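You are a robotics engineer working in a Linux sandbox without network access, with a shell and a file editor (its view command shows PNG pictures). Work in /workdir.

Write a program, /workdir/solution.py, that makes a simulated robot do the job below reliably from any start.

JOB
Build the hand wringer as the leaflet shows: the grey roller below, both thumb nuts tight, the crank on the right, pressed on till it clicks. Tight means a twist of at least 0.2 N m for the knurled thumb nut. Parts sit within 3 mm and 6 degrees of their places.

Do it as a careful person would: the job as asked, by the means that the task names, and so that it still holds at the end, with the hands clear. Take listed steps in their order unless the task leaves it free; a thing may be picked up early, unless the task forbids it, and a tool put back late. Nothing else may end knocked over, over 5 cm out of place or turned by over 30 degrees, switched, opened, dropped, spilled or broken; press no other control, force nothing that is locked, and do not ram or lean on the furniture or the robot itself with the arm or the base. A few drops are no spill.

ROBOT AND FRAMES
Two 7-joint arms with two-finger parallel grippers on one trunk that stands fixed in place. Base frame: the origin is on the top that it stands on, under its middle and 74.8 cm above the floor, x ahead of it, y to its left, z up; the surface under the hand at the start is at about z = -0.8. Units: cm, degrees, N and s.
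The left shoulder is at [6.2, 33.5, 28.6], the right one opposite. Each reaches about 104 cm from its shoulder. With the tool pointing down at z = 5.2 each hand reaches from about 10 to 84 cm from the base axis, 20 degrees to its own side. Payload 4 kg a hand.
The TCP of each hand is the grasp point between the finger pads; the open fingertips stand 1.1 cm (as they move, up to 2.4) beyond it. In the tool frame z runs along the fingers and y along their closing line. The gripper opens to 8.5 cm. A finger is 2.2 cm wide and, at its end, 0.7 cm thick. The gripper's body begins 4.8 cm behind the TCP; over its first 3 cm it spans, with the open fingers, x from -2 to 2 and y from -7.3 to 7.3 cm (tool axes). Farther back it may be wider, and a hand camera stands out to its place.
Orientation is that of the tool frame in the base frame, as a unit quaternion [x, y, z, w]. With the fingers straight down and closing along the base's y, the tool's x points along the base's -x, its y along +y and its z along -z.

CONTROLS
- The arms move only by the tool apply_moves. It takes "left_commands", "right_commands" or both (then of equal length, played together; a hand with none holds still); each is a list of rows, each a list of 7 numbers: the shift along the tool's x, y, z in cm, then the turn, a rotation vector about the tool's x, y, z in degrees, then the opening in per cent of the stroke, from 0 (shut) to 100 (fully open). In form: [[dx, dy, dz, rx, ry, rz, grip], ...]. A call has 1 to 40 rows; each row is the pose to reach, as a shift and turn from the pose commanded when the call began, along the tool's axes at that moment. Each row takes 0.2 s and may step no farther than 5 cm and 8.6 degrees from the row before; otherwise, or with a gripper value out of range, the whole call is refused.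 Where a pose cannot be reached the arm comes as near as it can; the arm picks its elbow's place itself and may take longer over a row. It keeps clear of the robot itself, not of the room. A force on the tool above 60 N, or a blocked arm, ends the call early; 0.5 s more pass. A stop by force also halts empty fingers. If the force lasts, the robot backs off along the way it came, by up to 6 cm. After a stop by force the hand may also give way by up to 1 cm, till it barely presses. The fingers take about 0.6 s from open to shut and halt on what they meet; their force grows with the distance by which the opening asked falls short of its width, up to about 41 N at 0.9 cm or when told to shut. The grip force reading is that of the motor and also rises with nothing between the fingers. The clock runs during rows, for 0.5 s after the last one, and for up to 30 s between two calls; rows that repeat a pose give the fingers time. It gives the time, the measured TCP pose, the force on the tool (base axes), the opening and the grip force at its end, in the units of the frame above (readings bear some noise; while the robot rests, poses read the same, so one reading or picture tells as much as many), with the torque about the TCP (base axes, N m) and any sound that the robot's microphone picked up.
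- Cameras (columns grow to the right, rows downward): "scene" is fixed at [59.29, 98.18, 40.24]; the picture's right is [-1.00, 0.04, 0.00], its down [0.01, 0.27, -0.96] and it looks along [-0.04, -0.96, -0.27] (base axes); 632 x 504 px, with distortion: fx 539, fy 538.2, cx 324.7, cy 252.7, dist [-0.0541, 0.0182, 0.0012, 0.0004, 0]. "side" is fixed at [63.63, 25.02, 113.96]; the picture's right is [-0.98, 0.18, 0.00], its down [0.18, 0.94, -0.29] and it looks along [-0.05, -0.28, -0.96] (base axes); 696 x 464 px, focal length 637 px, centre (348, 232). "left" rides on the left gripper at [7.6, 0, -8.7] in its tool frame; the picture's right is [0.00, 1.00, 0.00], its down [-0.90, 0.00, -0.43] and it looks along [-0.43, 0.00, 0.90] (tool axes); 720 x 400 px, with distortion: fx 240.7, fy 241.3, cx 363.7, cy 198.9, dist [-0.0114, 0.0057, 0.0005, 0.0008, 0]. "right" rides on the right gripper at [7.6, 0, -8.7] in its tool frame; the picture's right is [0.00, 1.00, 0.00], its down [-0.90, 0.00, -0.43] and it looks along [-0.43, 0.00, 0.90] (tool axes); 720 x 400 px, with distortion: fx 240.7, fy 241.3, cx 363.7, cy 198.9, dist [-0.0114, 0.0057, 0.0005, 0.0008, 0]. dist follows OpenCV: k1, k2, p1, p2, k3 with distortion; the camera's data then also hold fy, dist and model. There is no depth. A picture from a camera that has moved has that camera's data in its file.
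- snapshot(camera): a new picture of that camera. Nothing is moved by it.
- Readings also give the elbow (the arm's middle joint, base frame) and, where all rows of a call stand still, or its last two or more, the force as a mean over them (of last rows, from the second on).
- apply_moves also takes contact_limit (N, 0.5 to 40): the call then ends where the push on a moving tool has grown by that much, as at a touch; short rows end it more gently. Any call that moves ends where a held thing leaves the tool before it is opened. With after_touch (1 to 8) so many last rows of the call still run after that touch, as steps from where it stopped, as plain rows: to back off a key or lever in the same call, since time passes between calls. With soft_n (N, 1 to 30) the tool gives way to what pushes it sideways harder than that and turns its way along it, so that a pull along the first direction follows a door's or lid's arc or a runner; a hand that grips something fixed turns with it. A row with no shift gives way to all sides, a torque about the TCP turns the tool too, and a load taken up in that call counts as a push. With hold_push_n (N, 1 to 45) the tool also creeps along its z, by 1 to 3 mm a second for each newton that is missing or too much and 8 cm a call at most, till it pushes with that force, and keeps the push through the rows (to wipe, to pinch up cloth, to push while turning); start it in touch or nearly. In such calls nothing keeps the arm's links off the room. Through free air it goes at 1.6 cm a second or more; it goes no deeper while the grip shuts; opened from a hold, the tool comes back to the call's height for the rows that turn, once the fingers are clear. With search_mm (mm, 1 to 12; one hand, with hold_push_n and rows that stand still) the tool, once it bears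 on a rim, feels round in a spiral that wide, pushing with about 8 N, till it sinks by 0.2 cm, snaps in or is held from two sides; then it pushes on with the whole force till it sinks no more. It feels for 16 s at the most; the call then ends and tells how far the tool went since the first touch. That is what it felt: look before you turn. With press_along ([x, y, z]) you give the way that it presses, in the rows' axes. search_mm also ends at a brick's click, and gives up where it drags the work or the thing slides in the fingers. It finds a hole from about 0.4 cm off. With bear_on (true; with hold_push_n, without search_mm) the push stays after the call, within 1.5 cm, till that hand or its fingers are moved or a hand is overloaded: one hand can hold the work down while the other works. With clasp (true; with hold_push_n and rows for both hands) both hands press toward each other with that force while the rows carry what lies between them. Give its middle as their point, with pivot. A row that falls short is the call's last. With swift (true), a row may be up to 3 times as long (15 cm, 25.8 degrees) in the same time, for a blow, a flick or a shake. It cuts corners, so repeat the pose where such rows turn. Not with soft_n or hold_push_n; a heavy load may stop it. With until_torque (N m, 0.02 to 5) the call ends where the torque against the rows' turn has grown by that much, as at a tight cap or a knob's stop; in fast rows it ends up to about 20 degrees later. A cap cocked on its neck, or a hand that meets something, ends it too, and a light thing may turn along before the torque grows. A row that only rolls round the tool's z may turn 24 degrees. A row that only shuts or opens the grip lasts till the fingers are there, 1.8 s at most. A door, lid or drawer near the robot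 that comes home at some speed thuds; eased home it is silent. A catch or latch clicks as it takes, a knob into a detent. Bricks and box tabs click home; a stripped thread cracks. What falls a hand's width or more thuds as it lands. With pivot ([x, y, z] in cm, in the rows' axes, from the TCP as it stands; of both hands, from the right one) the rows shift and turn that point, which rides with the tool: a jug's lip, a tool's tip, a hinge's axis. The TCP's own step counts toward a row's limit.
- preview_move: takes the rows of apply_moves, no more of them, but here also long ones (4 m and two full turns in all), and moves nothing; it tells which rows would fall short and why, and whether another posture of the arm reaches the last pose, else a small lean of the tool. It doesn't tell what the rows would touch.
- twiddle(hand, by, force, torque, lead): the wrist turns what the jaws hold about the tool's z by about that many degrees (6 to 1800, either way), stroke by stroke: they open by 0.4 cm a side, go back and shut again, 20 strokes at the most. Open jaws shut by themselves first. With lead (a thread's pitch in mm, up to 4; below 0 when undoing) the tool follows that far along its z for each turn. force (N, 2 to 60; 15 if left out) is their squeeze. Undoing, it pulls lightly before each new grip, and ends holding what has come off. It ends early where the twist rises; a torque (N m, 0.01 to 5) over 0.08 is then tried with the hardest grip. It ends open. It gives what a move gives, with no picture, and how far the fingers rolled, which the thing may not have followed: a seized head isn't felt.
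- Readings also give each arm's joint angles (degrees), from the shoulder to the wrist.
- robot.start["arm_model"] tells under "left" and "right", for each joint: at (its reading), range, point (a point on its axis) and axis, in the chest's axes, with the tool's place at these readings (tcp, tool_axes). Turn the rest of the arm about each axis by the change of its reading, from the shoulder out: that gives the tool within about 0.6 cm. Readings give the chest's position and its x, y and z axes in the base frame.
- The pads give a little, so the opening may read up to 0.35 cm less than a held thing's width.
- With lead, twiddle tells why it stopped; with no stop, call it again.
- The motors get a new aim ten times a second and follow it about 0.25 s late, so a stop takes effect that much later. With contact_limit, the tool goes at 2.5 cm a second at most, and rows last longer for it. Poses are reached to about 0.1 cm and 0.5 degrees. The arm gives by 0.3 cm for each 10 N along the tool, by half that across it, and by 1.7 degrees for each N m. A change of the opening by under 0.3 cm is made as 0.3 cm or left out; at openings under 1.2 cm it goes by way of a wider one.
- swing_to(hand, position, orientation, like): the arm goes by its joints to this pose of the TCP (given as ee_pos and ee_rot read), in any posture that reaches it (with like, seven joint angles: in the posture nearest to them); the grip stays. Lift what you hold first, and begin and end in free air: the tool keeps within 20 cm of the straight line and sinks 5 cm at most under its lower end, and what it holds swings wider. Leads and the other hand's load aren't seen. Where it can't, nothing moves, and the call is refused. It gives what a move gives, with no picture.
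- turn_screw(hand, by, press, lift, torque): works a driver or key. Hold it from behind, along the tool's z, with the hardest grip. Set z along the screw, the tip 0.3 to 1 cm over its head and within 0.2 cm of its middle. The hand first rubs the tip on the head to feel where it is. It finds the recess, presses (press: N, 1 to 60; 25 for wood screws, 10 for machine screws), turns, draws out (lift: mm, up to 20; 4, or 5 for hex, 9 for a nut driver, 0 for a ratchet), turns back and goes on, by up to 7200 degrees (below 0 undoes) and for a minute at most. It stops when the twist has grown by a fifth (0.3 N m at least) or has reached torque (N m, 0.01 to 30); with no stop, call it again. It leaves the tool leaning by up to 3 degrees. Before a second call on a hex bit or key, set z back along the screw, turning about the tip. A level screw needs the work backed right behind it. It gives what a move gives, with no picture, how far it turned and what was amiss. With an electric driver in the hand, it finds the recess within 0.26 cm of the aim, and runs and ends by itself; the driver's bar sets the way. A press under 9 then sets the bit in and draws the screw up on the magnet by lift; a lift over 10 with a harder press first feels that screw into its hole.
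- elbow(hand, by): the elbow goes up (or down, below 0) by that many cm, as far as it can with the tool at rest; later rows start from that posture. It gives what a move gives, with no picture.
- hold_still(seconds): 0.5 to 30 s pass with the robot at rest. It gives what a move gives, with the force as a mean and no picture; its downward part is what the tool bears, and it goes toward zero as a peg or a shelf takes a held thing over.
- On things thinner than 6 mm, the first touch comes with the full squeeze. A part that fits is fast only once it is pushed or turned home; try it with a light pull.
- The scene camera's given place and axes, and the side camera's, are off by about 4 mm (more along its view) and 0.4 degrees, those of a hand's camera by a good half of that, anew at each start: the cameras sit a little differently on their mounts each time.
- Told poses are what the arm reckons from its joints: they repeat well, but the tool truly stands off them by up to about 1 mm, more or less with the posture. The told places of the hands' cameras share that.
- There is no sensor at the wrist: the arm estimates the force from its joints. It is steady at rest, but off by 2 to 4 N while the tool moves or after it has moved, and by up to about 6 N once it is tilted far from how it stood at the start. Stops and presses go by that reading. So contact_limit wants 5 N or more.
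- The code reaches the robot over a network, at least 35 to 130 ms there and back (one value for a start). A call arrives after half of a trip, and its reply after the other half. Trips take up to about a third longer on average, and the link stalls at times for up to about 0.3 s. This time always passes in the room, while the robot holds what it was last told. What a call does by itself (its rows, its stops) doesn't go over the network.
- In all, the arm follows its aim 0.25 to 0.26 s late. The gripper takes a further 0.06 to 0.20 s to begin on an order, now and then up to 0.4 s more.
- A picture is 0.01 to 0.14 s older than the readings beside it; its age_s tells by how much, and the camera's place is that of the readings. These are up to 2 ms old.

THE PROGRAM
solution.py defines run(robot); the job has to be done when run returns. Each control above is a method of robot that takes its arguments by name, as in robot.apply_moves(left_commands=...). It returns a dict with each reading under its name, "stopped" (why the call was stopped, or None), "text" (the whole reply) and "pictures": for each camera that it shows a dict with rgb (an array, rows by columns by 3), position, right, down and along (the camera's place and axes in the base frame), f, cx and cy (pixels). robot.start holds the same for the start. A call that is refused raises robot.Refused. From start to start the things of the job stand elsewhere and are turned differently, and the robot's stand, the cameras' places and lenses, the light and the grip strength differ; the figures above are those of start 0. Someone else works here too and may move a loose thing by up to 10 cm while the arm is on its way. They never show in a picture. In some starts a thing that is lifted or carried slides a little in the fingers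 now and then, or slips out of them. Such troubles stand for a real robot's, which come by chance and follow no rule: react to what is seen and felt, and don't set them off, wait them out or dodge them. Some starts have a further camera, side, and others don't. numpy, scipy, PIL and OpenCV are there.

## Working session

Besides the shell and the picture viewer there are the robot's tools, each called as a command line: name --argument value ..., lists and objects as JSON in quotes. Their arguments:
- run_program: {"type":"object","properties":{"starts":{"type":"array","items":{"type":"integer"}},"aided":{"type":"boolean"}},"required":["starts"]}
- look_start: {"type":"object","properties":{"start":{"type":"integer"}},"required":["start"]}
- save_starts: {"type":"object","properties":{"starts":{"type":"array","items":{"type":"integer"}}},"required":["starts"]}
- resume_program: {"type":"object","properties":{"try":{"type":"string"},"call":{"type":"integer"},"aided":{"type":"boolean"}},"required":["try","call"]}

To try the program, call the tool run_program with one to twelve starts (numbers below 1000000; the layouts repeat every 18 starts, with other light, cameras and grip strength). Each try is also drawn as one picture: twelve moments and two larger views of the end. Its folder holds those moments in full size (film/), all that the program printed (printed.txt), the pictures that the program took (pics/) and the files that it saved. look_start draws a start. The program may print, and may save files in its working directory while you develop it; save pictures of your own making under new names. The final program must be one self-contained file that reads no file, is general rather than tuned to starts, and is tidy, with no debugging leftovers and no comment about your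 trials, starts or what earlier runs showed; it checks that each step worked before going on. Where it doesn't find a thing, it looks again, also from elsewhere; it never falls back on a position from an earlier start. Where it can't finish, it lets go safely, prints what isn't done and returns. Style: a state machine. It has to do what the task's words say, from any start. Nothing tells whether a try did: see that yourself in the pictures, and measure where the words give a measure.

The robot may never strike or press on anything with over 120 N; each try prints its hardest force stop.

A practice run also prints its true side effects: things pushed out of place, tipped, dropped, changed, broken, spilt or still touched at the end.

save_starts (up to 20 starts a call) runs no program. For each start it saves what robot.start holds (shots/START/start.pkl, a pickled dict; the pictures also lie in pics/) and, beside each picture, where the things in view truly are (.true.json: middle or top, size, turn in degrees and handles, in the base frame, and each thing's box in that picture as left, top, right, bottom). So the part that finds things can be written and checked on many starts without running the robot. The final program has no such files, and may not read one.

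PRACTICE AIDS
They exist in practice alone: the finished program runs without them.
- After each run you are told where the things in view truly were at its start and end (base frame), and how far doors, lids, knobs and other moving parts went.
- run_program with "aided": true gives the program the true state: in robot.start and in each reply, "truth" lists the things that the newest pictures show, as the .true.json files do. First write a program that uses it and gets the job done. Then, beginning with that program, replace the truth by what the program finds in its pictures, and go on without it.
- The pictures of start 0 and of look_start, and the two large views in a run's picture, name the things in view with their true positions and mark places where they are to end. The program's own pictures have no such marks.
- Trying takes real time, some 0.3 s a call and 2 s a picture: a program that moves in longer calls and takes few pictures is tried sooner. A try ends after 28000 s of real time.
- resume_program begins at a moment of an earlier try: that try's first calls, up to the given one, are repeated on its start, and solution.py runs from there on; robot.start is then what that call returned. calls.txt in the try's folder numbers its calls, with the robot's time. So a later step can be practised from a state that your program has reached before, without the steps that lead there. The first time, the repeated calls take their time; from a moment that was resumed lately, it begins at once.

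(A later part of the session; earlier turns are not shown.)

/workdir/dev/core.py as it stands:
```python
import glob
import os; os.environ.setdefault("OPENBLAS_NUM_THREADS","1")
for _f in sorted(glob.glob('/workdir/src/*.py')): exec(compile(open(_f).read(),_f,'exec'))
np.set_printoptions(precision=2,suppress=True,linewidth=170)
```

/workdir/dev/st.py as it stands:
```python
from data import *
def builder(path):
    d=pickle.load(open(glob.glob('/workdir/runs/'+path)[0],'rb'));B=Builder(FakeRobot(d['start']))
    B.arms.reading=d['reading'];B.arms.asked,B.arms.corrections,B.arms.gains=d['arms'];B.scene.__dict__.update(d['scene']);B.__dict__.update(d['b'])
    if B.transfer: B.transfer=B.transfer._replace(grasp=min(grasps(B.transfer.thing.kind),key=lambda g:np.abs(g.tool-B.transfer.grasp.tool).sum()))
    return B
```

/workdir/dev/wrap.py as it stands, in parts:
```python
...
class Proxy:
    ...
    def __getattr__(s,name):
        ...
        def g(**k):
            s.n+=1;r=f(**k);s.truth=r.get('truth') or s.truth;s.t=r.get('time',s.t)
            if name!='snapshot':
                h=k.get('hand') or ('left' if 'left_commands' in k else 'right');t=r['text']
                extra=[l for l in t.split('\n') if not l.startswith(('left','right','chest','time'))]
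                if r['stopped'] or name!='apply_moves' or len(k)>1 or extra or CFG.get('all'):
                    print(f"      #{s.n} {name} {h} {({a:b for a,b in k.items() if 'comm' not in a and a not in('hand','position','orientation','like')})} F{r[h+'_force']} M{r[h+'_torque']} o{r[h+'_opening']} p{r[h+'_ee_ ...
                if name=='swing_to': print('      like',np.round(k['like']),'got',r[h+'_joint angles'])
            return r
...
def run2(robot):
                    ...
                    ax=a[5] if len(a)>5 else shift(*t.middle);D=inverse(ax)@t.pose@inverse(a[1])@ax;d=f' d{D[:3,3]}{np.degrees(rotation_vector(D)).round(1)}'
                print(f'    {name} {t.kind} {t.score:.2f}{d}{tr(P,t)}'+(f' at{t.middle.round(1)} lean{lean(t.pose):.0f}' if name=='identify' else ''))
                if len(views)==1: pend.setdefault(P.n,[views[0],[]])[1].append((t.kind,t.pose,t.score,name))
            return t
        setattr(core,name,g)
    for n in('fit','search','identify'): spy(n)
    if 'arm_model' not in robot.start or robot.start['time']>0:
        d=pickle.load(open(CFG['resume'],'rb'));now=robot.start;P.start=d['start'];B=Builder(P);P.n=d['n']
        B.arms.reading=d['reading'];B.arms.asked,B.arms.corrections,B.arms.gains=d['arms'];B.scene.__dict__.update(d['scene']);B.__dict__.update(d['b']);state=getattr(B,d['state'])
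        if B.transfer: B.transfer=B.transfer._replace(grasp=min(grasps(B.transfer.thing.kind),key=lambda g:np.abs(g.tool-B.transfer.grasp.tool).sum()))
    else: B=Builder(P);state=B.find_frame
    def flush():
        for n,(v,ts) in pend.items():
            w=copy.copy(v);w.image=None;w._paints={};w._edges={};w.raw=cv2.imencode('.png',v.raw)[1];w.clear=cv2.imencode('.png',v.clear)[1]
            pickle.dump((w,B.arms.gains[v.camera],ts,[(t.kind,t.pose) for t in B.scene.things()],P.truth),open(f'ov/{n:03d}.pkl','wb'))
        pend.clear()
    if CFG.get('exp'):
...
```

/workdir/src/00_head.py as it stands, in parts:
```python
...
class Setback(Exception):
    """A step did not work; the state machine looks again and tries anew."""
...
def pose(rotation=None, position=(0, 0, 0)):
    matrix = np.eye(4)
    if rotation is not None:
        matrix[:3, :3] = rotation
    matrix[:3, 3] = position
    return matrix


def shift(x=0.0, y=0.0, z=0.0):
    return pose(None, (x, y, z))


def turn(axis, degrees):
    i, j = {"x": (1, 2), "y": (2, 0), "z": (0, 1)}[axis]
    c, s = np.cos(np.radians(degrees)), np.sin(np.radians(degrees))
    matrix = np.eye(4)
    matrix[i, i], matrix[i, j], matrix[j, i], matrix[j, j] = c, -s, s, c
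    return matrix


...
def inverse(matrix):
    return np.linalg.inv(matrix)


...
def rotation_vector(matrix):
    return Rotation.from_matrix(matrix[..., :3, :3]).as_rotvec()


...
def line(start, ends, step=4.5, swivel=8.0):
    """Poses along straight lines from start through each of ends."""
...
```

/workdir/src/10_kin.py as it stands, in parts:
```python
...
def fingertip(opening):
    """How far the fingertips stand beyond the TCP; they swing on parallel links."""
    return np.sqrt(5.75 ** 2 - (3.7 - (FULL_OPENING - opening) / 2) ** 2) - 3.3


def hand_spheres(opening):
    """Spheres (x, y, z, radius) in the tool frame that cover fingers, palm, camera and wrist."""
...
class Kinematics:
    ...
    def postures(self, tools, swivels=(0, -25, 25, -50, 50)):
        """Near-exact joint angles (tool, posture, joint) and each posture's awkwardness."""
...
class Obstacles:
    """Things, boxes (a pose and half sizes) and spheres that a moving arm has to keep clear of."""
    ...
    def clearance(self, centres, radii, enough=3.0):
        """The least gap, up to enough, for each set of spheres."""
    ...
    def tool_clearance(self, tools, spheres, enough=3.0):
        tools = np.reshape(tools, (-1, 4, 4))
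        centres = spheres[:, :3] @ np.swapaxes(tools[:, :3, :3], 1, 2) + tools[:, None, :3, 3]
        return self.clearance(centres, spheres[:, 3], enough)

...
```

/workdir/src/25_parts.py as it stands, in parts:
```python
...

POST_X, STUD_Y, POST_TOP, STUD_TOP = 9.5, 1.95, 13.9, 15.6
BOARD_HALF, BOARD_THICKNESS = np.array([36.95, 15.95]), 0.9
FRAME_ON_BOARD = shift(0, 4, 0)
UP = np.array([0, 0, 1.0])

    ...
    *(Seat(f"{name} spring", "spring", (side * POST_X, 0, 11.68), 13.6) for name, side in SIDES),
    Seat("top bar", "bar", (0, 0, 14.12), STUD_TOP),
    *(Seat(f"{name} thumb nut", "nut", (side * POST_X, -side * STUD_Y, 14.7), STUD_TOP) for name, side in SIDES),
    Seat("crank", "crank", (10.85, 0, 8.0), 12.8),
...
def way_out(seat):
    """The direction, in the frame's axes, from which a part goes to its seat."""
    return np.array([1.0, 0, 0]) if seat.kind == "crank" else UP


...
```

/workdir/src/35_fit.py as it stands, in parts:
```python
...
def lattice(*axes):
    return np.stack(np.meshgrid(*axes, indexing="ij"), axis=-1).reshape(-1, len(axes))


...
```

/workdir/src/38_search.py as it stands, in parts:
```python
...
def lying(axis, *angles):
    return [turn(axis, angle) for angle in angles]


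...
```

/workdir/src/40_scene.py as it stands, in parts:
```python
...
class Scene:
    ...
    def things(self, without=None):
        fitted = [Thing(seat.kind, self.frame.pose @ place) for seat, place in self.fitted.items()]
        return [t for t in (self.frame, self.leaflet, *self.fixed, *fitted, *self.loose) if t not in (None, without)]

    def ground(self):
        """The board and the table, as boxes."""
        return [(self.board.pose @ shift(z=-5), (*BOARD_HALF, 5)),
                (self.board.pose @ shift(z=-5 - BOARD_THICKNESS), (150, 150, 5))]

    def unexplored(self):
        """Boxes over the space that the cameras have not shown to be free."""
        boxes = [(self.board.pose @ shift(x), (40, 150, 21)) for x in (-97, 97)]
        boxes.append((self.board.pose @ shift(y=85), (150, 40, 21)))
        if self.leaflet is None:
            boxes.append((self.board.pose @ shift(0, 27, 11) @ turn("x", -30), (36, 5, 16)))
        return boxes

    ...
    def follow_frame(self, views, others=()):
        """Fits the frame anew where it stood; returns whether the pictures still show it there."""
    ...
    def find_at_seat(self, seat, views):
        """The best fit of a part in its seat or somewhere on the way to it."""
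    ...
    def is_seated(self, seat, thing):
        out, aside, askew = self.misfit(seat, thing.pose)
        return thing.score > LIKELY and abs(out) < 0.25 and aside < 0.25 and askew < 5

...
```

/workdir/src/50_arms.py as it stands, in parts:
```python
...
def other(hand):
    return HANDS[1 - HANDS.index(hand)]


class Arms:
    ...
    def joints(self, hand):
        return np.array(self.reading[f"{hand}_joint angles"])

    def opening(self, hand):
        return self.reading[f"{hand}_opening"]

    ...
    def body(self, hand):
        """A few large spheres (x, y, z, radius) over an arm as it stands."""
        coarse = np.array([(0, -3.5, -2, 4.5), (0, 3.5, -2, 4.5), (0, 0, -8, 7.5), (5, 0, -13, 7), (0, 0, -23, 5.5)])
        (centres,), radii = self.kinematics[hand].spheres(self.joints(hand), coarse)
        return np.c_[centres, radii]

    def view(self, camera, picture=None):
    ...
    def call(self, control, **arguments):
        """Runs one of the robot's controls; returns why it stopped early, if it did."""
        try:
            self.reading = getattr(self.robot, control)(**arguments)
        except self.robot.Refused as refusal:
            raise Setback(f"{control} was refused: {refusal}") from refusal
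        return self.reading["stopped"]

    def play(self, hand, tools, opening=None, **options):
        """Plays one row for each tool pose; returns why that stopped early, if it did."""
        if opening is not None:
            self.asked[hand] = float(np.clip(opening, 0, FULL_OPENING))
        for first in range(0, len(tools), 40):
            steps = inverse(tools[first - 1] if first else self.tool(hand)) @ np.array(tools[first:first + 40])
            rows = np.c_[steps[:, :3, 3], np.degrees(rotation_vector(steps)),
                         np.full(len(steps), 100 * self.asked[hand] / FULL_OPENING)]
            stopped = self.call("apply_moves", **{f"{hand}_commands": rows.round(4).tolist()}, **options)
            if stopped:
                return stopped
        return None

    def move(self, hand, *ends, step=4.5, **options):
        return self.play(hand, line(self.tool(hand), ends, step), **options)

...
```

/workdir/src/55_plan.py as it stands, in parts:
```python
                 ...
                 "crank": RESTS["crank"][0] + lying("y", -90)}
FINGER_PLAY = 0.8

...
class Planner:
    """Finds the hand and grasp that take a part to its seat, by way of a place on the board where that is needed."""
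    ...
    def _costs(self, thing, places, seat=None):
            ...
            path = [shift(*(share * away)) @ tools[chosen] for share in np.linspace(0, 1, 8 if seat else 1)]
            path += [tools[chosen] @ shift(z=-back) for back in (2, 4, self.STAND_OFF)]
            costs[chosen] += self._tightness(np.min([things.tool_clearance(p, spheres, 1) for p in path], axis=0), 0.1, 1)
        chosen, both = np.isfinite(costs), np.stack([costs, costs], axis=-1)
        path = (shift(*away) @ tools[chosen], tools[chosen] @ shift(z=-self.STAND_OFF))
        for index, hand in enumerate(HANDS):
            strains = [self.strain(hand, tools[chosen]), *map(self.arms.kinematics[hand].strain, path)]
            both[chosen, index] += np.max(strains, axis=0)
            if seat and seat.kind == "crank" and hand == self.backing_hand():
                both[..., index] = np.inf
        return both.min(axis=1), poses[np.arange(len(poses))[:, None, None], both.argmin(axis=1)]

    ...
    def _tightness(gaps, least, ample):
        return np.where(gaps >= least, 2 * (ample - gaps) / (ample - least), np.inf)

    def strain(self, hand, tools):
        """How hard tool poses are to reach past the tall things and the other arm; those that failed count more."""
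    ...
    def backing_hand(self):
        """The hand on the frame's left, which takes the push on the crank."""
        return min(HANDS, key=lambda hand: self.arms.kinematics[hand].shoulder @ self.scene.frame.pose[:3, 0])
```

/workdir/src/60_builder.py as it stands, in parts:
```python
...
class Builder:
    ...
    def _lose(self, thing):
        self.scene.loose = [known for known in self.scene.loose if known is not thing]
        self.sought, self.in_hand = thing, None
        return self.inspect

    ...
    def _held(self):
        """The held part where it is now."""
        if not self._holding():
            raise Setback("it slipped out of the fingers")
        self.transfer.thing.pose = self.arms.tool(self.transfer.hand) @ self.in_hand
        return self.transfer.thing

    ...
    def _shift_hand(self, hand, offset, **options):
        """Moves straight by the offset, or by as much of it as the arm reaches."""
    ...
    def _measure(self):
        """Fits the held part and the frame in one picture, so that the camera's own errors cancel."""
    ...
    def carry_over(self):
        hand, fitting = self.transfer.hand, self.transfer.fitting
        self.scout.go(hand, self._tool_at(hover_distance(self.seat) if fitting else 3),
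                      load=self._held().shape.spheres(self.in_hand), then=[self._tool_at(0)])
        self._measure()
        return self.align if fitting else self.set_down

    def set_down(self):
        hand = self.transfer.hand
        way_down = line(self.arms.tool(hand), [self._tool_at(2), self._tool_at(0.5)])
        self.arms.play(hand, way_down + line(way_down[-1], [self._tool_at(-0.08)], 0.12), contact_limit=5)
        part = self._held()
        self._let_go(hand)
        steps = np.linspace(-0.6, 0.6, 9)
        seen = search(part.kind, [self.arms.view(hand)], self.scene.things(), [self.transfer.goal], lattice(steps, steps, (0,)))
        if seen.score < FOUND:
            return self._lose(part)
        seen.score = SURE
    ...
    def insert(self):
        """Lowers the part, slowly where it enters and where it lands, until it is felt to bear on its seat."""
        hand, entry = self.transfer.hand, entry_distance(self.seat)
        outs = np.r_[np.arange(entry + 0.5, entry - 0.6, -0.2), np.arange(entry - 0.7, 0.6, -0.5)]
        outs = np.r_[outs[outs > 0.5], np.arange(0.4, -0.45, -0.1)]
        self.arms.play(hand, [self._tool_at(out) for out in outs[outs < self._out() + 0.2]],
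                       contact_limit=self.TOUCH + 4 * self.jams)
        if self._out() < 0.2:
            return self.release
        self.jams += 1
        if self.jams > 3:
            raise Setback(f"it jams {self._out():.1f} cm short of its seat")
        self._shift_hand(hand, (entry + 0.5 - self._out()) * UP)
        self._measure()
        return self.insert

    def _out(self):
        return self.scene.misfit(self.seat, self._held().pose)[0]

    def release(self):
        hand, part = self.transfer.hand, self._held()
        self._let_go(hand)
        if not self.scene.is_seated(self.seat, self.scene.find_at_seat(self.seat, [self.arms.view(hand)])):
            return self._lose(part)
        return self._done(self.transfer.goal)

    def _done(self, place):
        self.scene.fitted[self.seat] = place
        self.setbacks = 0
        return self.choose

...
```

```bash
cd /workdir && python3 - <<'E'
import re
def sub(f,a,b,n=1):
    s=open(f).read(); assert s.count(a)>=1,(f,a); open(f,'w').write(s.replace(a,b) if n==0 else s.replace(a,b,n))
sub('src/25_parts.py','9.5, 1.95, 13.9, 15.6','9.5, 1.95, 13.95, 15.6')
sub('src/25_parts.py','(0, 0, 14.12), STUD_TOP','(0, 0, 14.1), STUD_TOP')
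sub('src/25_parts.py','-side * STUD_Y, 14.7), STUD_TOP','-side * STUD_Y, 14.8), STUD_TOP')
sub('src/25_parts.py','UP = np.array','THREAD_PITCH, THREAD_RUN = 0.1, 0.6\nUP = np.array')
sub('src/55_plan.py','''        return min(HANDS, key=lambda hand: self.arms.kinematics[hand].shoulder @ self.scene.frame.pose[:3, 0])
''','''        return min(HANDS, key=lambda hand: self.arms.kinematics[hand].shoulder @ self.scene.frame.pose[:3, 0])

    def backstop(self):
        """The easiest pose in which the backing hand's shut fingers stand against the left end of the crank's shaft."""
        hand, frame = self.backing_hand(), self.scene.frame.pose
        tools = frame @ [shift(-10.9, 0, 7.9) @ turn("x", sway) @ turn("y", -tilt) @ DOWN @ shift(0.8, 0, -fingertip(0))
                         @ turn("z", roll) for sway, tilt, roll
                         in lattice(np.arange(-60, 61, 15), np.arange(20, 71, 10), np.arange(0, 360, 90))]
        kinematics, spheres = self.arms.kinematics[hand], hand_spheres(0)
        around = Obstacles(self.scene.things(), self.scene.ground() + self.scene.unexplored())
        between = Obstacles(spheres=self.arms.body(other(hand))).clearance(
            *kinematics.spheres(kinematics.postures(tools, (0,))[0][:, 0], spheres), 6)
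        costs = (self.strain(hand, tools) + self._tightness(between, 1.5, 6) + np.abs(tools[:, :3, 2] @ frame[:3, 1])
                 + self._tightness(around.tool_clearance(tools, spheres[spheres[:, 2] < -1.5]), 0.6, 3))
        if np.isinf(costs.min()):
            raise Setback("no hand can back the frame up")
        return tools[costs.argmin()]
''')
sub('src/60_builder.py','''        self._measure()
        return self.align if fitting else self.set_down
''','''        self._measure()
        if not fitting:
            return self.set_down
        return self.back_up if self.seat.kind == "crank" else self.align

    def back_up(self):
        """Sets the other hand against the far end of the shaft, since the frame stands loose."""
        hand, tool = self.planner.backing_hand(), self.planner.backstop()
        away = -self.scene.frame.pose[:3, 0]
        self.scout.go(hand, shift(*(4 * away)) @ tool, 0, then=[tool])
        self.arms.move(hand, shift(*away) @ tool, tool, step=0.5, contact_limit=self.TOUCH)
        return self.align
''')
sub('src/60_builder.py','''        if self._out() < 0.2:
            return self.release
''','''        if self._out() < THREAD_RUN + 0.13 and self.seat.kind == "nut":
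            return self.run_down
        if self._out() < 0.2:
            return self.release
''')
sub('src/60_builder.py','''        self._shift_hand(hand, (entry + 0.5 - self._out()) * UP)
''','''        self._shift_hand(hand, (entry + 0.5 - self._out()) * self.scene.frame.pose[:3, :3] @ way_out(self.seat))
''')
sub('src/60_builder.py','''    def release(self):''','''    def _twist(self, degrees, torque):
        """Turns the nut on; returns whether the twist reached the torque."""
        stopped = self.arms.call("twiddle", hand=self.transfer.hand, by=degrees, torque=torque, force=20,
                                 lead=10 * THREAD_PITCH)
        if stopped and "torque asked" not in stopped:
            raise Setback(f"turning it stopped: {stopped}")
        return bool(stopped)

    def run_down(self):
        self._lose(self._held())
        if not any(self._twist(1440, 0.25) for _ in range(2)):
            raise Setback("it does not get tight")
        return self.tighten

    def tighten(self):
        hand = self.transfer.hand
        self._twist(40, 0.38)
        self._shift_hand(hand, Planner.STAND_OFF * UP)
        if not self.scene.is_seated(self.seat, self.scene.find_at_seat(self.seat, [self.arms.view(hand)])):
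            raise Setback("it binds before it is down")
        self.sought = None
        return self._done(self.transfer.goal)

    def release(self):''')
sub('src/60_builder.py','''        outs = np.r_[outs[outs > 0.5], np.arange(0.4, -0.45, -0.1)]
''','''        landing = THREAD_RUN * (self.seat.kind == "nut")
        outs = np.r_[outs[outs > landing + 0.5], landing + np.arange(0.4, -0.45, -0.1)]
''')
E
cat > dev/ed.py <<'E'
def sub(f,a,b):
    f='/workdir/'+f if f[0]!='/' else f
    s=open(f).read(); assert s.count(a)==1,(f,s.count(a),a); open(f,'w').write(s.replace(a,b))
E
echo '{"save":["choose","recover","insert","back_up"],"stop":11,"at":"insert","resume":"/workdir/runs/015_start8/st157_insert.pkl"}' > dev/cfg.json
```

```text
(no output)
```

resume_program --try "015_start8" --call 157 --aided true

```text
start 8: the program ran to its end; ended at 472 s after 3 calls; force stops 0; side effects: none; picture: runs/019_start8/film.png
truly, at the start (base frame, cm): bearing liner middle [51.9, -22.2, 4.8], turned -168.0 degrees; pressure block middle [67.0, -20.3, 2.3], turned 80.0 degrees; wringer spring middle [55.8, 32.0, 1.8], turned -98.0 degrees; bearing liner middle [54.9, -10.8, 4.8], turned 118.0 degrees; pressure block middle [57.0, 38.8, 3.2], turned 19.0 degrees; wringer spring middle [49.0, 40.5, 1.8], turned -115.0 degrees; grey roller middle [60.3, -15.8, 2.7], turned -12.0 degrees; yellow roller middle [70.2, 29.2, 2.7], turned -12.0 degrees; top bar middle [36.8, -20.5, 1.9], turned -155.0 degrees; knurled thumb nut middle [67.8, -1.6, 1.6], turned -39.0 degrees; knurled thumb nut middle [71.7, 12.9, 1.6], turned -136.0 degrees; wringer crank middle [61.3, 33.9, 1.8], turned -123.0 degrees; hand wringer leaflet middle [25.6, 18.0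, 13.1], turned 68.0 degrees; wringer frame middle [52.2, 10.1, 8.6], turned 78.0 degrees; wringer board middle [56.1, 9.2, 1.3], turned 78.0 degrees; canning lid middle [18.8, -53.8, 20.9], turned 158.0 degrees
truly, at the end (base frame, cm): bearing liner middle [50.3, 0.8, 7.0], turned -102.0 degrees; pressure block middle [54.3, 19.4, 11.8], turned 78.0 degrees; wringer spring middle [54.2, 19.4, 13.6], turned -128.0 degrees; bearing liner middle [54.3, 19.4, 7.0], turned 78.0 degrees; pressure block middle [50.2, 0.8, 11.8], turned -102.0 degrees; wringer spring middle [50.1, 0.8, 13.6], turned 125.0 degrees; grey roller middle [52.2, 10.1, 4.7], turned -12.0 degrees; yellow roller middle [52.6, 11.0, 8.7], turned -12.0 degrees; top bar middle [52.3, 10.1, 16.0], turned -103.0 degrees; knurled thumb nut middle [48.3, 1.2, 16.5], turned -142.0 degrees; knurled thumb nut middle [71.7, 12.9, 1.6], turned -136.0 degrees; wringer crank middle [61.3, 33.9, 1.8], turned -123.0 degrees; wringer frame middle [52.2, 10.1, 8.6], turned 78.0 degrees; wringer board middle [56.1, 9.2, 1.3], turned 78.0 degrees; hand wringer leaflet middle [25.6, 18.0, 13.1], turned 68.0 degrees
left thumb nut: it does not get tight
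not done: left liner, right liner, grey roller, yellow roller, left pressure block, right pressure block, top bar, left thumb nut, right thumb nut, crank
```

```bash
cd /workdir && cat runs/019_start8/log.txt | cut -c1-200; ls runs/019_start8/ov
```

```text
  [157] insert t=0 cpu=1 [1.34 0.04 0.13]
      #158 apply_moves right {'contact_limit': 8.0} F[1.8, 0.6, -2.6] M[-0.15, 0.42, -0.13] o2.51 p[48.35, 1.21, 19.05] stopped in row 8 (right hand): the force on the tool changed by as much as was a
  [158] run_down t=334 cpu=1 [0.66 0.03 0.13]
      #159 twiddle right {'by': 1440, 'torque': 0.25, 'force': 20, 'lead': 1.0} F[1.4, 0.4, -2.6] M[-0.13, 0.29, -0.21] o3.83 p[48.32, 1.24, 18.84] fingers rolled: 1030.0 | strokes: 6
      #160 twiddle right {'by': 1440, 'torque': 0.25, 'force': 20, 'lead': 1.0} F[1.1, 2.2, -2.0] M[-0.32, 0.25, -0.22] o3.83 p[48.25, 1.2, 18.67] fingers rolled: 930.0 | strokes: 6
left thumb nut: it does not get tight
  [160] recover t=472 cpu=1 
  [160] give_up t=472 cpu=1 
not done: left liner, right liner, grey roller, yellow roller, left pressure block, right pressure block, top bar, left thumb nut, right thumb nut, crank
```

```bash
cd /workdir/dev && python3 - <<'E'
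from ed import sub
sub('dev/wrap.py',"state=getattr(B,d['state'])","state=getattr(B,d['state']);N={s.name:s for s in SEATS};B.seat=N[B.seat.name];B.scene.fitted={N[s.name]:p for s,p in B.scene.fitted.items()}")
sub('dev/st.py',"B.__dict__.update(d['b'])","B.__dict__.update(d['b']);N={s.name:s for s in SEATS};B.seat=N[B.seat.name];B.scene.fitted={N[s.name]:p for s,p in B.scene.fitted.items()}")
sub('src/60_builder.py','''        if not any(self._twist(1440, 0.25) for _ in range(2)):
            raise Setback("it does not get tight")
''','''        turns_left = THREAD_RUN / THREAD_PITCH + 2
        while not self._twist(min(360 * turns_left, 1080), 0.25):
            turns_left -= max(self.arms.reading["fingers rolled"] / 360, 0.5)
            if turns_left < 0.1:
                raise Setback("it does not get tight")
''')
E
echo '{"save":["choose","recover","insert","back_up","tighten"],"stop":11,"at":"insert","resume":"/workdir/runs/015_start8/st157_insert.pkl"}' > cfg.json
```

```text
(no output)
```

resume_program --try "015_start8" --call 157 --aided true

```text
start 8: the program ran to its end; ended at 462 s after 3 calls; force stops 0; side effects: none; picture: runs/020_start8/film.png
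truly, at the start (base frame, cm): bearing liner middle [51.9, -22.2, 4.8], turned -168.0 degrees; pressure block middle [67.0, -20.3, 2.3], turned 80.0 degrees; wringer spring middle [55.8, 32.0, 1.8], turned -98.0 degrees; bearing liner middle [54.9, -10.8, 4.8], turned 118.0 degrees; pressure block middle [57.0, 38.8, 3.2], turned 19.0 degrees; wringer spring middle [49.0, 40.5, 1.8], turned -115.0 degrees; grey roller middle [60.3, -15.8, 2.7], turned -12.0 degrees; yellow roller middle [70.2, 29.2, 2.7], turned -12.0 degrees; top bar middle [36.8, -20.5, 1.9], turned -155.0 degrees; knurled thumb nut middle [67.8, -1.6, 1.6], turned -39.0 degrees; knurled thumb nut middle [71.7, 12.9, 1.6], turned -136.0 degrees; wringer crank middle [61.3, 33.9, 1.8], turned -123.0 degrees; hand wringer leaflet middle [25.6, 18.0, 13.1], turned 68.0 degrees; wringer frame middle [52.2, 10.1, 8.6], turned 78.0 degrees; wringer board middle [56.1, 9.2, 1.3], turned 78.0 degrees; canning lid middle [18.8, -53.8, 20.9], turned 158.0 degrees
truly, at the end (base frame, cm): bearing liner middle [52.1, -0.1, 7.0], turned -97.0 degrees; pressure block middle [54.3, 18.8, 11.8], turned 83.0 degrees; wringer spring middle [54.1, 18.8, 13.6], turned -122.0 degrees; bearing liner middle [54.4, 18.8, 7.0], turned 83.0 degrees; pressure block middle [52.1, -0.1, 11.8], turned -97.0 degrees; wringer spring middle [52.1, -0.1, 13.6], turned 131.0 degrees; grey roller middle [53.2, 9.3, 4.7], turned -7.0 degrees; yellow roller middle [53.4, 10.3, 8.7], turned -7.0 degrees; top bar middle [53.2, 9.3, 16.0], turned -96.0 degrees; knurled thumb nut middle [50.2, 0.1, 16.7], turned 162.0 degrees; knurled thumb nut middle [71.7, 12.9, 1.6], turned -136.0 degrees; wringer crank middle [61.3, 33.9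, 1.8], turned -123.0 degrees; wringer frame middle [53.2, 9.3, 8.6], turned 83.0 degrees; wringer board middle [56.1, 9.2, 1.3], turned 78.0 degrees; hand wringer leaflet middle [25.6, 18.0, 13.1], turned 68.0 degrees
left thumb nut: turning it stopped: the grip shut on nothing
not done: left thumb nut, right thumb nut, crank
```

```bash
cd /workdir && cat runs/020_start8/log.txt | cut -c1-200; ls runs/020_start8/ov
```

```text
  [157] insert t=0 cpu=1 [1.24 0.04 0.13]
      #158 apply_moves right {'contact_limit': 8.0} F[0.8, 0.8, -1.1] M[-0.1, 0.28, -0.04] o2.51 p[48.35, 1.21, 19.06] stopped in row 10 (right hand): the force on the tool changed by as much as was a
  [158] run_down t=335 cpu=1 [0.57 0.03 0.13]
      #159 twiddle right {'by': 1080, 'torque': 0.25, 'force': 20, 'lead': 1.0} F[0.9, 1.0, -3.3] M[-0.16, 0.18, -0.11] o3.83 p[48.31, 1.29, 18.81] fingers rolled: 1030.0 | strokes: 6
      #160 twiddle right {'by': 1080, 'torque': 0.25, 'force': 20, 'lead': 1.0} F[-0.5, 0.6, -1.8] M[-0.14, 0.11, -0.26] o0.0 p[47.86, 1.32, 18.43] fingers rolled: 254.0 | strokes: 7 | stopped: the gr
left thumb nut: turning it stopped: the grip shut on nothing
  [160] recover t=462 cpu=1 
  [160] give_up t=462 cpu=1 
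not done: left thumb nut, right thumb nut, crank
```

```bash
cd /workdir && ls runs/020_start8/film; cat runs/020_start8/calls.txt | tail -4; grep 160 runs/020_start8/log.txt | cut -c150-600
```

```text
00_332s.png
01_332s.png
02_400s.png
03_400s.png
04_400s.png
05_400s.png
06_462s.png
07_462s.png
08_462s.png
09_462s.png
10_462s.png
11_462s.png
157 332.0 s snapshot
158 335.0 s apply_moves
159 400.0 s twiddle
160 461.9 s twiddle
ingers rolled: 254.0 | strokes: 7 | stopped: the grip shut on nothing
```

View /workdir/runs/020_start8/film.png

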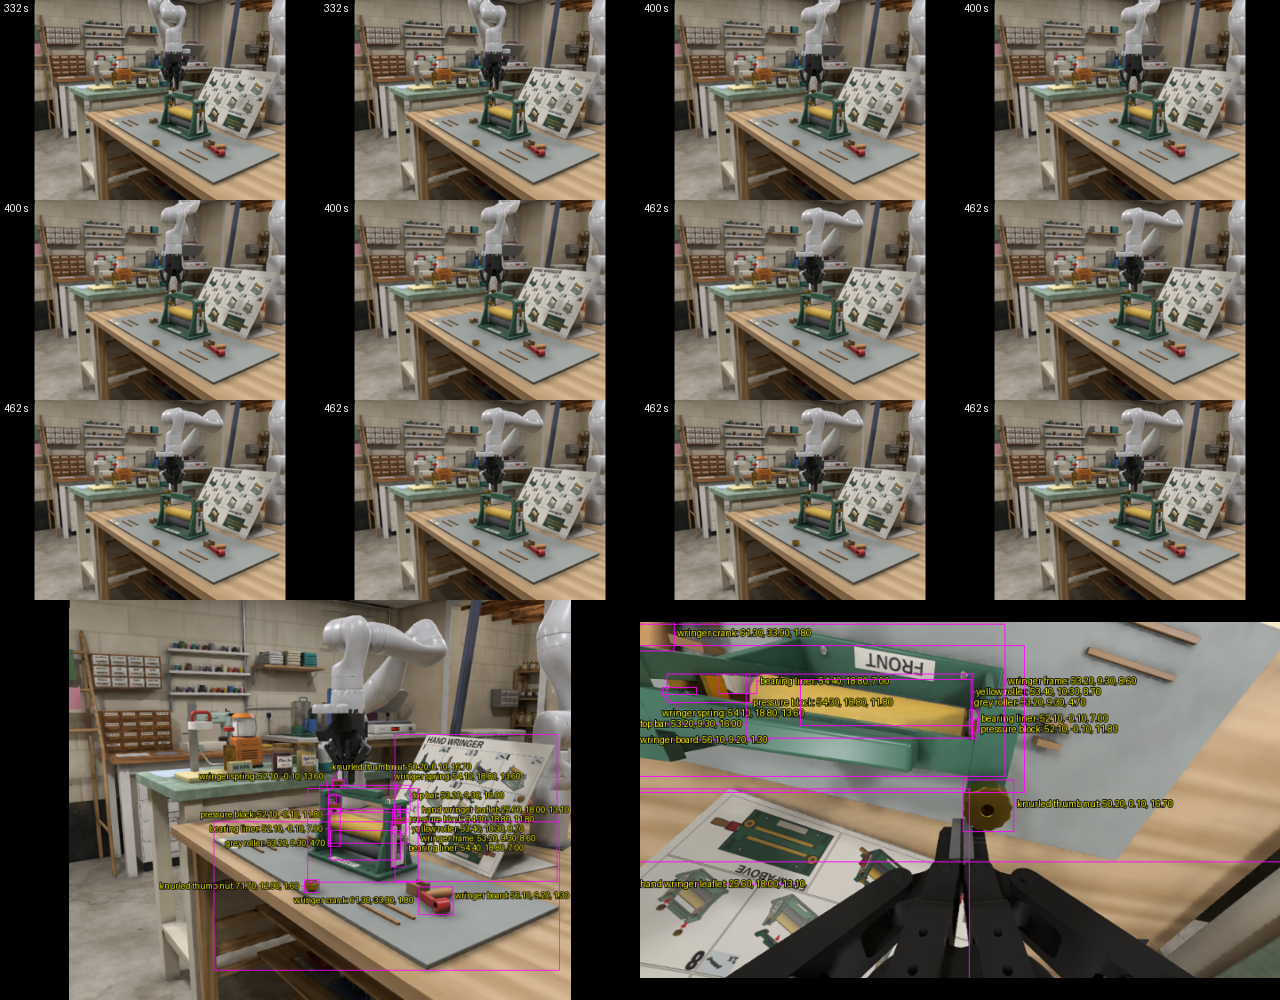

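```bash
cd /workdir/dev && python3 - <<'E'
from ed import sub
sub('dev/wrap.py',"                if name=='swing_to': print","                if name=='twiddle': print('      joints',r[h+'_joint angles'],r[h+'_ee_rot'])\n                if name=='swing_to': print")
from st import *
B=builder('015_start8/st157_insert.pkl');print(B.arms.kinematics['right'].limits.T,B.arms.joints('right'),B.arms.reading['right_ee_rot'])
E
cat > e1.py <<'E'
from core import *
def T(P,*names):
    print('   truth',[(t['name'][-5:],t['centre'],t['yaw'],t['tilt']) for t in P.truth if any(n in t['name'] for n in names)])
def go(B,P):
    h=B.transfer.hand;A=B.arms;A.reading=P._r.start
    print('  ',A.joints(h),A.reading[h+'_ee_rot'])
    for q in (360,360):
        t=P.t
        A.call('twiddle',hand=h,by=q,lead=1.0,force=20,torque=.25)
        v=A.view(h);T(P,'nut','frame');print('  ',P.t)
E
echo '{"save":[],"resume":"/workdir/runs/015_start8/st157_insert.pkl","exp":"e1"}' > cfg.json
```

```text
[[-175. -126. -175.    2. -175. -117. -175.]
 [ 175.  126.  175.  145.  175.  117.  175.]] [ 21.   41.4 -33.8  73.6  22.4  71.8 127.6] [-0.023, 1.0, 0.001, -0.004]
```

resume_program --try "020_start8" --call 159 --aided true

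```text
start 8: the program ran to its end; ended at 490 s after 4 calls; force stops 0; side effects: none; picture: runs/021_start8/film.png
truly, at the start (base frame, cm): bearing liner middle [51.9, -22.2, 4.8], turned -168.0 degrees; pressure block middle [67.0, -20.3, 2.3], turned 80.0 degrees; wringer spring middle [55.8, 32.0, 1.8], turned -98.0 degrees; bearing liner middle [54.9, -10.8, 4.8], turned 118.0 degrees; pressure block middle [57.0, 38.8, 3.2], turned 19.0 degrees; wringer spring middle [49.0, 40.5, 1.8], turned -115.0 degrees; grey roller middle [60.3, -15.8, 2.7], turned -12.0 degrees; yellow roller middle [70.2, 29.2, 2.7], turned -12.0 degrees; top bar middle [36.8, -20.5, 1.9], turned -155.0 degrees; knurled thumb nut middle [67.8, -1.6, 1.6], turned -39.0 degrees; knurled thumb nut middle [71.7, 12.9, 1.6], turned -136.0 degrees; wringer crank middle [61.3, 33.9, 1.8], turned -123.0 degrees; hand wringer leaflet middle [25.6, 18.0, 13.1], turned 68.0 degrees; wringer frame middle [52.2, 10.1, 8.6], turned 78.0 degrees; wringer board middle [56.1, 9.2, 1.3], turned 78.0 degrees; canning lid middle [18.8, -53.8, 20.9], turned 158.0 degrees
truly, at the end (base frame, cm): bearing liner middle [50.3, 0.8, 7.0], turned -102.0 degrees; pressure block middle [54.3, 19.4, 11.8], turned 78.0 degrees; wringer spring middle [54.2, 19.4, 13.6], turned -128.0 degrees; bearing liner middle [54.3, 19.4, 7.0], turned 78.0 degrees; pressure block middle [50.2, 0.8, 11.8], turned -102.0 degrees; wringer spring middle [50.1, 0.8, 13.6], turned 125.0 degrees; grey roller middle [52.2, 10.1, 4.7], turned -12.0 degrees; yellow roller middle [52.6, 11.0, 8.7], turned -12.0 degrees; top bar middle [52.3, 10.1, 16.0], turned -103.0 degrees; knurled thumb nut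 middle [48.3, 1.2, 16.5], turned 67.0 degrees; knurled thumb nut middle [71.7, 12.9, 1.6], turned -136.0 degrees; wringer crank middle [61.3, 33.9, 1.8], turned -123.0 degrees; wringer frame middle [52.2, 10.1, 8.6], turned 78.0 degrees; wringer board middle [56.1, 9.2, 1.3], turned 78.0 degrees; hand wringer leaflet middle [25.6, 18.0, 13.1], turned 68.0 degrees
```

```bash
cd /workdir && cat runs/021_start8/log.txt | cut -c1-250
```

```text
   [  56.1   39.3   32.    76.9  -21.7   69.5 -150.3] [-0.439, 0.898, 0.005, 0.001]
      #158 twiddle right {'by': 360, 'lead': 1.0, 'force': 20, 'torque': 0.25} F[0.6, 0.2, -1.3] M[-0.2, 0.29, -0.27] o3.83 p[48.21, 1.1, 18.74] fingers rolled: 360.0 | strokes: 3
      joints [56.6, 38.9, 32.6, 78.1, -22.0, 68.5, -150.2] [-0.437, 0.899, 0.007, 0.006]
   truth [('b nut', [48.3, 1.2, 16.6], 67.0, 0), ('b nut', [71.7, 12.9, 1.6], -136.0, 0), ('frame', [52.2, 10.1, 8.6], 78.0, 0)]
   431.6
      #160 twiddle right {'by': 360, 'lead': 1.0, 'force': 20, 'torque': 0.25} F[1.2, 0.8, -2.2] M[-0.07, 0.37, -0.07] o3.8 p[48.3, 1.18, 18.55] fingers rolled: 360.0 | strokes: 7
      joints [74.1, 56.9, 80.1, 78.4, -56.2, 88.0, -126.1] [-0.447, 0.895, 0.004, 0.004]
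   truth [('b nut', [48.3, 1.2, 16.5], 67.0, 0), ('b nut', [71.7, 12.9, 1.6], -136.0, 0), ('frame', [52.2, 10.1, 8.6], 78.0, 0)]
   489.7
```

```bash
cd /workdir/dev && cat > e1.py <<'E'
from core import *
def T(P,*names):
    print('   truth',[(t['name'][-5:],t['centre'],t['yaw'],t['tilt']) for t in P.truth if any(n in t['name'] for n in names)])
def go(B,P):
    h=B.transfer.hand;A=B.arms;A.reading=P._r.start
    start=A.tool(h);turns=0
    for q in (170,240,240):
        A.call('twiddle',hand=h,by=q,lead=1.0,force=20,torque=.25);print('  ',P.t)
        turns+=A.reading['fingers rolled']/360
        D=inverse(start)@A.tool(h);a=np.degrees(np.arctan2(D[1,0],D[0,0]))%360
        A.play(h,[*(A.tool(h)@lying('z',*np.linspace(0,-a,int(a/23)+2)[1:])),start@shift(z=turns*.1)]);print('  ',a,P.t,A.joints(h),A.tool(h)[:3,3])
    v=A.view(h);T(P,'nut','frame')
    for i in range(4):
        g=100*2.4/8.5;o=100*3.4/8.5
        rows=[[0,0,0,0,0,0,g]]+[[0,0,k*24/3600,0,0,(k*24+180)%360-180,g] for k in (*range(1,11),10)]+[[0,0,240/3600,0,0,(k*24+180)%360-180,o] for k in (*range(10,-1,-1),)]
        A.call('apply_moves',**{h+'_commands':rows});print('  ',P.t,A.joints(h),A.tool(h)[:3,3])
        v=A.view(h);T(P,'nut','frame');B.scene.follow_frame([v])
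E
```

```text
(no output)
```

resume_program --try "020_start8" --call 158 --aided true

```text
start 8: the program ran to its end; ended at 410 s after 15 calls; force stops 0; side effects: none; picture: runs/022_start8/film.png
truly, at the start (base frame, cm): bearing liner middle [51.9, -22.2, 4.8], turned -168.0 degrees; pressure block middle [67.0, -20.3, 2.3], turned 80.0 degrees; wringer spring middle [55.8, 32.0, 1.8], turned -98.0 degrees; bearing liner middle [54.9, -10.8, 4.8], turned 118.0 degrees; pressure block middle [57.0, 38.8, 3.2], turned 19.0 degrees; wringer spring middle [49.0, 40.5, 1.8], turned -115.0 degrees; grey roller middle [60.3, -15.8, 2.7], turned -12.0 degrees; yellow roller middle [70.2, 29.2, 2.7], turned -12.0 degrees; top bar middle [36.8, -20.5, 1.9], turned -155.0 degrees; knurled thumb nut middle [67.8, -1.6, 1.6], turned -39.0 degrees; knurled thumb nut middle [71.7, 12.9, 1.6], turned -136.0 degrees; wringer crank middle [61.3, 33.9, 1.8], turned -123.0 degrees; hand wringer leaflet middle [25.6, 18.0, 13.1], turned 68.0 degrees; wringer frame middle [52.2, 10.1, 8.6], turned 78.0 degrees; wringer board middle [56.1, 9.2, 1.3], turned 78.0 degrees; canning lid middle [18.8, -53.8, 20.9], turned 158.0 degrees
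truly, at the end (base frame, cm): bearing liner middle [50.3, 0.8, 7.0], turned -102.0 degrees; pressure block middle [54.3, 19.4, 11.8], turned 78.0 degrees; wringer spring middle [54.2, 19.4, 13.6], turned -127.0 degrees; bearing liner middle [54.3, 19.4, 7.0], turned 78.0 degrees; pressure block middle [50.2, 0.8, 11.8], turned -102.0 degrees; wringer spring middle [50.2, 0.8, 13.6], turned 125.0 degrees; grey roller middle [52.2, 10.1, 4.7], turned -12.0 degrees; yellow roller middle [52.6, 11.0, 8.7], turned -12.0 degrees; top bar middle [52.3, 10.1, 16.0], turned -102.0 degrees; knurled thumb nut middle [48.3, 1.2, 16.8], turned 119.0 degrees; knurled thumb nut middle [71.7, 12.9, 1.6], turned -136.0 degrees; wringer crank middle [61.3, 33.9, 1.8], turned -123.0 degrees; wringer frame middle [52.3, 10.1, 8.6], turned 78.0 degrees; wringer board middle [56.1, 9.2, 1.3], turned 78.0 degrees; hand wringer leaflet middle [25.6, 18.0, 13.1], turned 68.0 degrees
```

```bash
cd /workdir && cat runs/022_start8/log.txt | cut -c1-250
```

```text
      #158 twiddle right {'by': 170, 'lead': 1.0, 'force': 20, 'torque': 0.25} F[1.7, -0.4, -0.4] M[0.02, 0.43, -0.07] o3.83 p[48.21, 1.25, 19.01] fingers rolled: 170.0 | strokes: 2
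      joints [40.1, 37.2, 2.5, 75.6, -1.9, 67.5, -24.9] [0.994, 0.11, -0.003, -0.001]
   343.9
   170.00534489178062 347.4 [ 10.   52.6 -64.   73.4  46.1  81.2 112.2] [48.36  1.25 19.06]
      #160 twiddle right {'by': 240, 'lead': 1.0, 'force': 20, 'torque': 0.25} F[1.1, -0.3, -2.4] M[0.02, 0.35, -0.16] o3.83 p[48.26, 1.26, 18.96] fingers rolled: 240.0 | strokes: 2
      joints [43.3, 37.3, 8.1, 75.5, -5.5, 67.7, -92.0] [0.878, -0.479, -0.003, 0.001]
   357.7
   239.86532243290748 362.1 [  6.9  62.9 -83.7  73.5  61.9  92.2 103.2] [48.29  1.23 19.04]
      #162 twiddle right {'by': 240, 'lead': 1.0, 'force': 20, 'torque': 0.25} F[1.2, -0.5, -1.5] M[0.05, 0.27, -0.29] o3.89 p[48.3, 1.24, 18.93] fingers rolled: 240.0 | strokes: 2
      joints [39.4, 37.4, 1.4, 75.2, -1.4, 67.7, -95.3] [0.876, -0.482, -0.005, 0.001]
   372.4
   240.27665417762586 376.9 [  7.5  58.7 -76.2  73.6  55.9  87.4 106.7] [48.34  1.23 19.03]
   truth [('b nut', [48.3, 1.2, 17.0], 0.0, 0), ('b nut', [71.7, 12.9, 1.6], -136.0, 0), ('frame', [52.3, 10.1, 8.6], 78.0, 0)]
   384.9 [  7.1  60.2 -78.6  73.5  57.8  88.7 105.9] [48.37  1.19 18.87]
   truth [('b nut', [48.3, 1.2, 17.0], 120.0, 0), ('b nut', [71.7, 12.9, 1.6], -136.0, 0), ('frame', [52.3, 10.1, 8.6], 78.0, 0)]
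    fit frame 0.72 d[-0.03  0.01  0.07][ 0. -0. -0.] err[-0.09  0.01  0.04] tilt0/0 yaw-0.3
   393.1 [  6.7  62.6 -82.7  73.8  61.3  91.1 104.2] [48.44  1.19 18.77]
   truth [('b nut', [48.3, 1.2, 16.9], -120.0, 0), ('b nut', [71.7, 12.9, 1.6], -136.0, 0), ('frame', [52.3, 10.1, 8.6], 78.0, 0)]
    fit frame 0.71 d[0.02 0.02 0.1 ][ 0. -0.  0.] err[-0.07  0.03  0.07] tilt0/0 yaw-0.3
   401.2 [  6.6  62.6 -82.6  73.8  61.2  91.  104. ] [48.4   1.17 18.66]
   truth [('b nut', [48.3, 1.2, 16.8], -1.0, 0), ('b nut', [71.7, 12.9, 1.6], -136.0, 0), ('frame', [52.3, 10.1, 8.6], 78.0, 0)]
    fit frame 0.71 d[0.01 0.01 0.09][-0. -0. -0.] err[-0.06  0.04  0.06] tilt0/0 yaw-0.3
   409.4 [  6.9  62.6 -82.4  73.7  61.2  91.1 104.2] [48.31  1.2  18.6 ]
   truth [('b nut', [48.3, 1.2, 16.8], 119.0, 0), ('b nut', [71.7, 12.9, 1.6], -136.0, 0), ('frame', [52.3, 10.1, 8.6], 78.0, 0)]
    fit frame 0.73 d[0.06 0.   0.11][ 0. -0.  0.] err[-0.    0.04  0.08] tilt0/0 yaw-0.3
```

```bash
cd /workdir/dev && python3 - <<'E'
from ed import sub
sub('src/50_arms.py','''        """Plays one row for each tool pose; returns why that stopped early, if it did."""
        if opening is not None:
            self.asked[hand] = float(np.clip(opening, 0, FULL_OPENING))
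''','''        """Plays one row for each tool pose, with one opening or one a row; returns why that stopped early, if it did."""
        openings = np.clip(np.resize(self.asked[hand] if opening is None else opening, len(tools)), 0, FULL_OPENING)
        self.asked[hand] = openings[-1]
''')
sub('src/50_arms.py','''            rows = np.c_[steps[:, :3, 3], np.degrees(rotation_vector(steps)),
                         np.full(len(steps), 100 * self.asked[hand] / FULL_OPENING)]
''','''            rows = np.c_[steps[:, :3, 3], np.degrees(rotation_vector(steps)), 100 * openings[first:first + 40] / FULL_OPENING]
''')
sub('src/55_plan.py','''            if seat and seat.kind == "crank" and hand''','''            if seat and seat.kind == "nut":
                wrist = self.arms.kinematics[hand].postures(tools[chosen], (0,))[0][:, 0, 6]
                both[chosen, index] += np.abs(wrist - STROKE / 2) / 20
            if seat and seat.kind == "crank" and hand''')
sub('src/55_plan.py','FINGER_PLAY = 0.8','FINGER_PLAY, STROKE = 0.8, 180')
s=open('/workdir/src/60_builder.py').read()
a=s.index('    def _twist');b=s.index('    def release(self)')
s=s[:a]+'''    def run_down(self):
        """Spins the nut down its stud in strokes, pressing lightly so that the thread takes."""
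        hand, width = self.transfer.hand, self.arms.opening(self.transfer.hand)
        self._lose(self._held())
        rolls, lead = np.r_[np.linspace(0, STROKE, 9), STROKE], THREAD_PITCH * STROKE / 360
        forth = [shift(z=min(roll / 200, 0.15 + lead * roll / STROKE)) @ turn("z", roll) for roll in rolls]
        back = [shift(z=lead) @ turn("z", STROKE - roll) for roll in rolls]
        openings = [width - 0.2] * (len(forth) + 1) + [width + 1.2] * len(back)
        for _ in range(round(THREAD_RUN / lead) - 1):
            stopped = self.arms.play(hand, self.arms.tool(hand) @ [*forth, back[0], *back], openings)
            if stopped:
                raise Setback(f"turning it stopped: {stopped}")
        return self.tighten

    def tighten(self):
        """Turns the nut on until the wrist feels more than the twist asked for, and sees that it is down."""
        hand = self.transfer.hand
        if not any(self._twist(STROKE, 1.25 * TIGHT) for _ in range(10)):
            raise Setback("it does not get tight")
        self._twist(30, 1.9 * TIGHT)
        self._shift_hand(hand, 4 * UP)
        if not self.scene.is_seated(self.seat, self.scene.find_at_seat(self.seat, [self.arms.view(hand)])):
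            raise Setback("it binds before it is down")
        self.sought = None
        return self._done(self.transfer.goal)

    def _twist(self, degrees, torque):
        """One stroke and the way back; returns whether the twist reached the torque."""
        hand, start = self.transfer.hand, self.arms.tool(self.transfer.hand)
        stopped = self.arms.call("twiddle", hand=hand, by=degrees, torque=torque, force=20, lead=10 * THREAD_PITCH)
        self.arms.asked[hand], tool = self.arms.opening(hand), self.arms.tool(hand)
        if stopped and "torque asked" not in stopped:
            raise Setback(f"turning it stopped: {stopped}")
        rolled = (np.degrees(rotation_vector(inverse(start) @ tool)[2]) + 150) % 360 - 150
        if abs(rolled) > 20:
            self.arms.play(hand, line(tool, [tool @ turn("z", -rolled / 2), tool @ turn("z", -rolled)], swivel=23))
        return bool(stopped)

'''+s[b:]
open('/workdir/src/60_builder.py','w').write(s)
sub('src/25_parts.py','THREAD_PITCH, THREAD_RUN = 0.1, 0.6','THREAD_PITCH, THREAD_RUN, TIGHT = 0.1, 0.6, 0.2')
E
echo '{"save":["choose","recover","insert","back_up","tighten"],"stop":11,"at":"insert","resume":"/workdir/runs/015_start8/st147_choose.pkl"}' > cfg.json
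```

```text
(no output)
```

resume_program --try "015_start8" --call 147 --aided true

```text
start 8: the program ran to its end; ended at 503 s after 51 calls; force stops 0; side effects: none; picture: runs/023_start8/film.png
truly, at the start (base frame, cm): bearing liner middle [51.9, -22.2, 4.8], turned -168.0 degrees; pressure block middle [67.0, -20.3, 2.3], turned 80.0 degrees; wringer spring middle [55.8, 32.0, 1.8], turned -98.0 degrees; bearing liner middle [54.9, -10.8, 4.8], turned 118.0 degrees; pressure block middle [57.0, 38.8, 3.2], turned 19.0 degrees; wringer spring middle [49.0, 40.5, 1.8], turned -115.0 degrees; grey roller middle [60.3, -15.8, 2.7], turned -12.0 degrees; yellow roller middle [70.2, 29.2, 2.7], turned -12.0 degrees; top bar middle [36.8, -20.5, 1.9], turned -155.0 degrees; knurled thumb nut middle [67.8, -1.6, 1.6], turned -39.0 degrees; knurled thumb nut middle [71.7, 12.9, 1.6], turned -136.0 degrees; wringer crank middle [61.3, 33.9, 1.8], turned -123.0 degrees; hand wringer leaflet middle [25.6, 18.0, 13.1], turned 68.0 degrees; wringer frame middle [52.2, 10.1, 8.6], turned 78.0 degrees; wringer board middle [56.1, 9.2, 1.3], turned 78.0 degrees; canning lid middle [18.8, -53.8, 20.9], turned 158.0 degrees
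truly, at the end (base frame, cm): bearing liner middle [50.3, 0.5, 7.0], turned -107.0 degrees; pressure block middle [55.9, 18.7, 11.8], turned 73.0 degrees; wringer spring middle [55.9, 18.7, 13.6], turned -133.0 degrees; bearing liner middle [56.0, 18.7, 7.0], turned 73.0 degrees; pressure block middle [50.3, 0.5, 11.8], turned -107.0 degrees; wringer spring middle [50.1, 0.6, 13.6], turned 120.0 degrees; grey roller middle [53.1, 9.6, 4.7], turned -17.0 degrees; yellow roller middle [53.5, 10.5, 8.7], turned -17.0 degrees; top bar middle [53.1, 9.6, 16.0], turned -108.0 degrees; knurled thumb nut middle [48.4, 1.1, 16.4], turned -70.0 degrees; knurled thumb nut middle [57.8, 18.1, 17.0], turned -100.0 degrees; wringer crank middle [61.3, 33.9, 1.8], turned -123.0 degrees; wringer frame middle [53.1, 9.6, 8.6], turned 73.0 degrees; canning lid middle [18.8, -53.8, 20.9], turned 158.0 degrees; wringer board middle [56.1, 9.2, 1.3], turned 78.0 degrees; canning lid middle [9.0, -51.6, 20.9], turned 158.0 degrees
truly, parts that move: jar sealer pump slides from 0 (shut) to 40 (open) mm: -0 at the start, -0 to -0 on the way, -0 at the end
right thumb nut: turning it stopped: the grip shut on nothing
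not done: right thumb nut, crank
```

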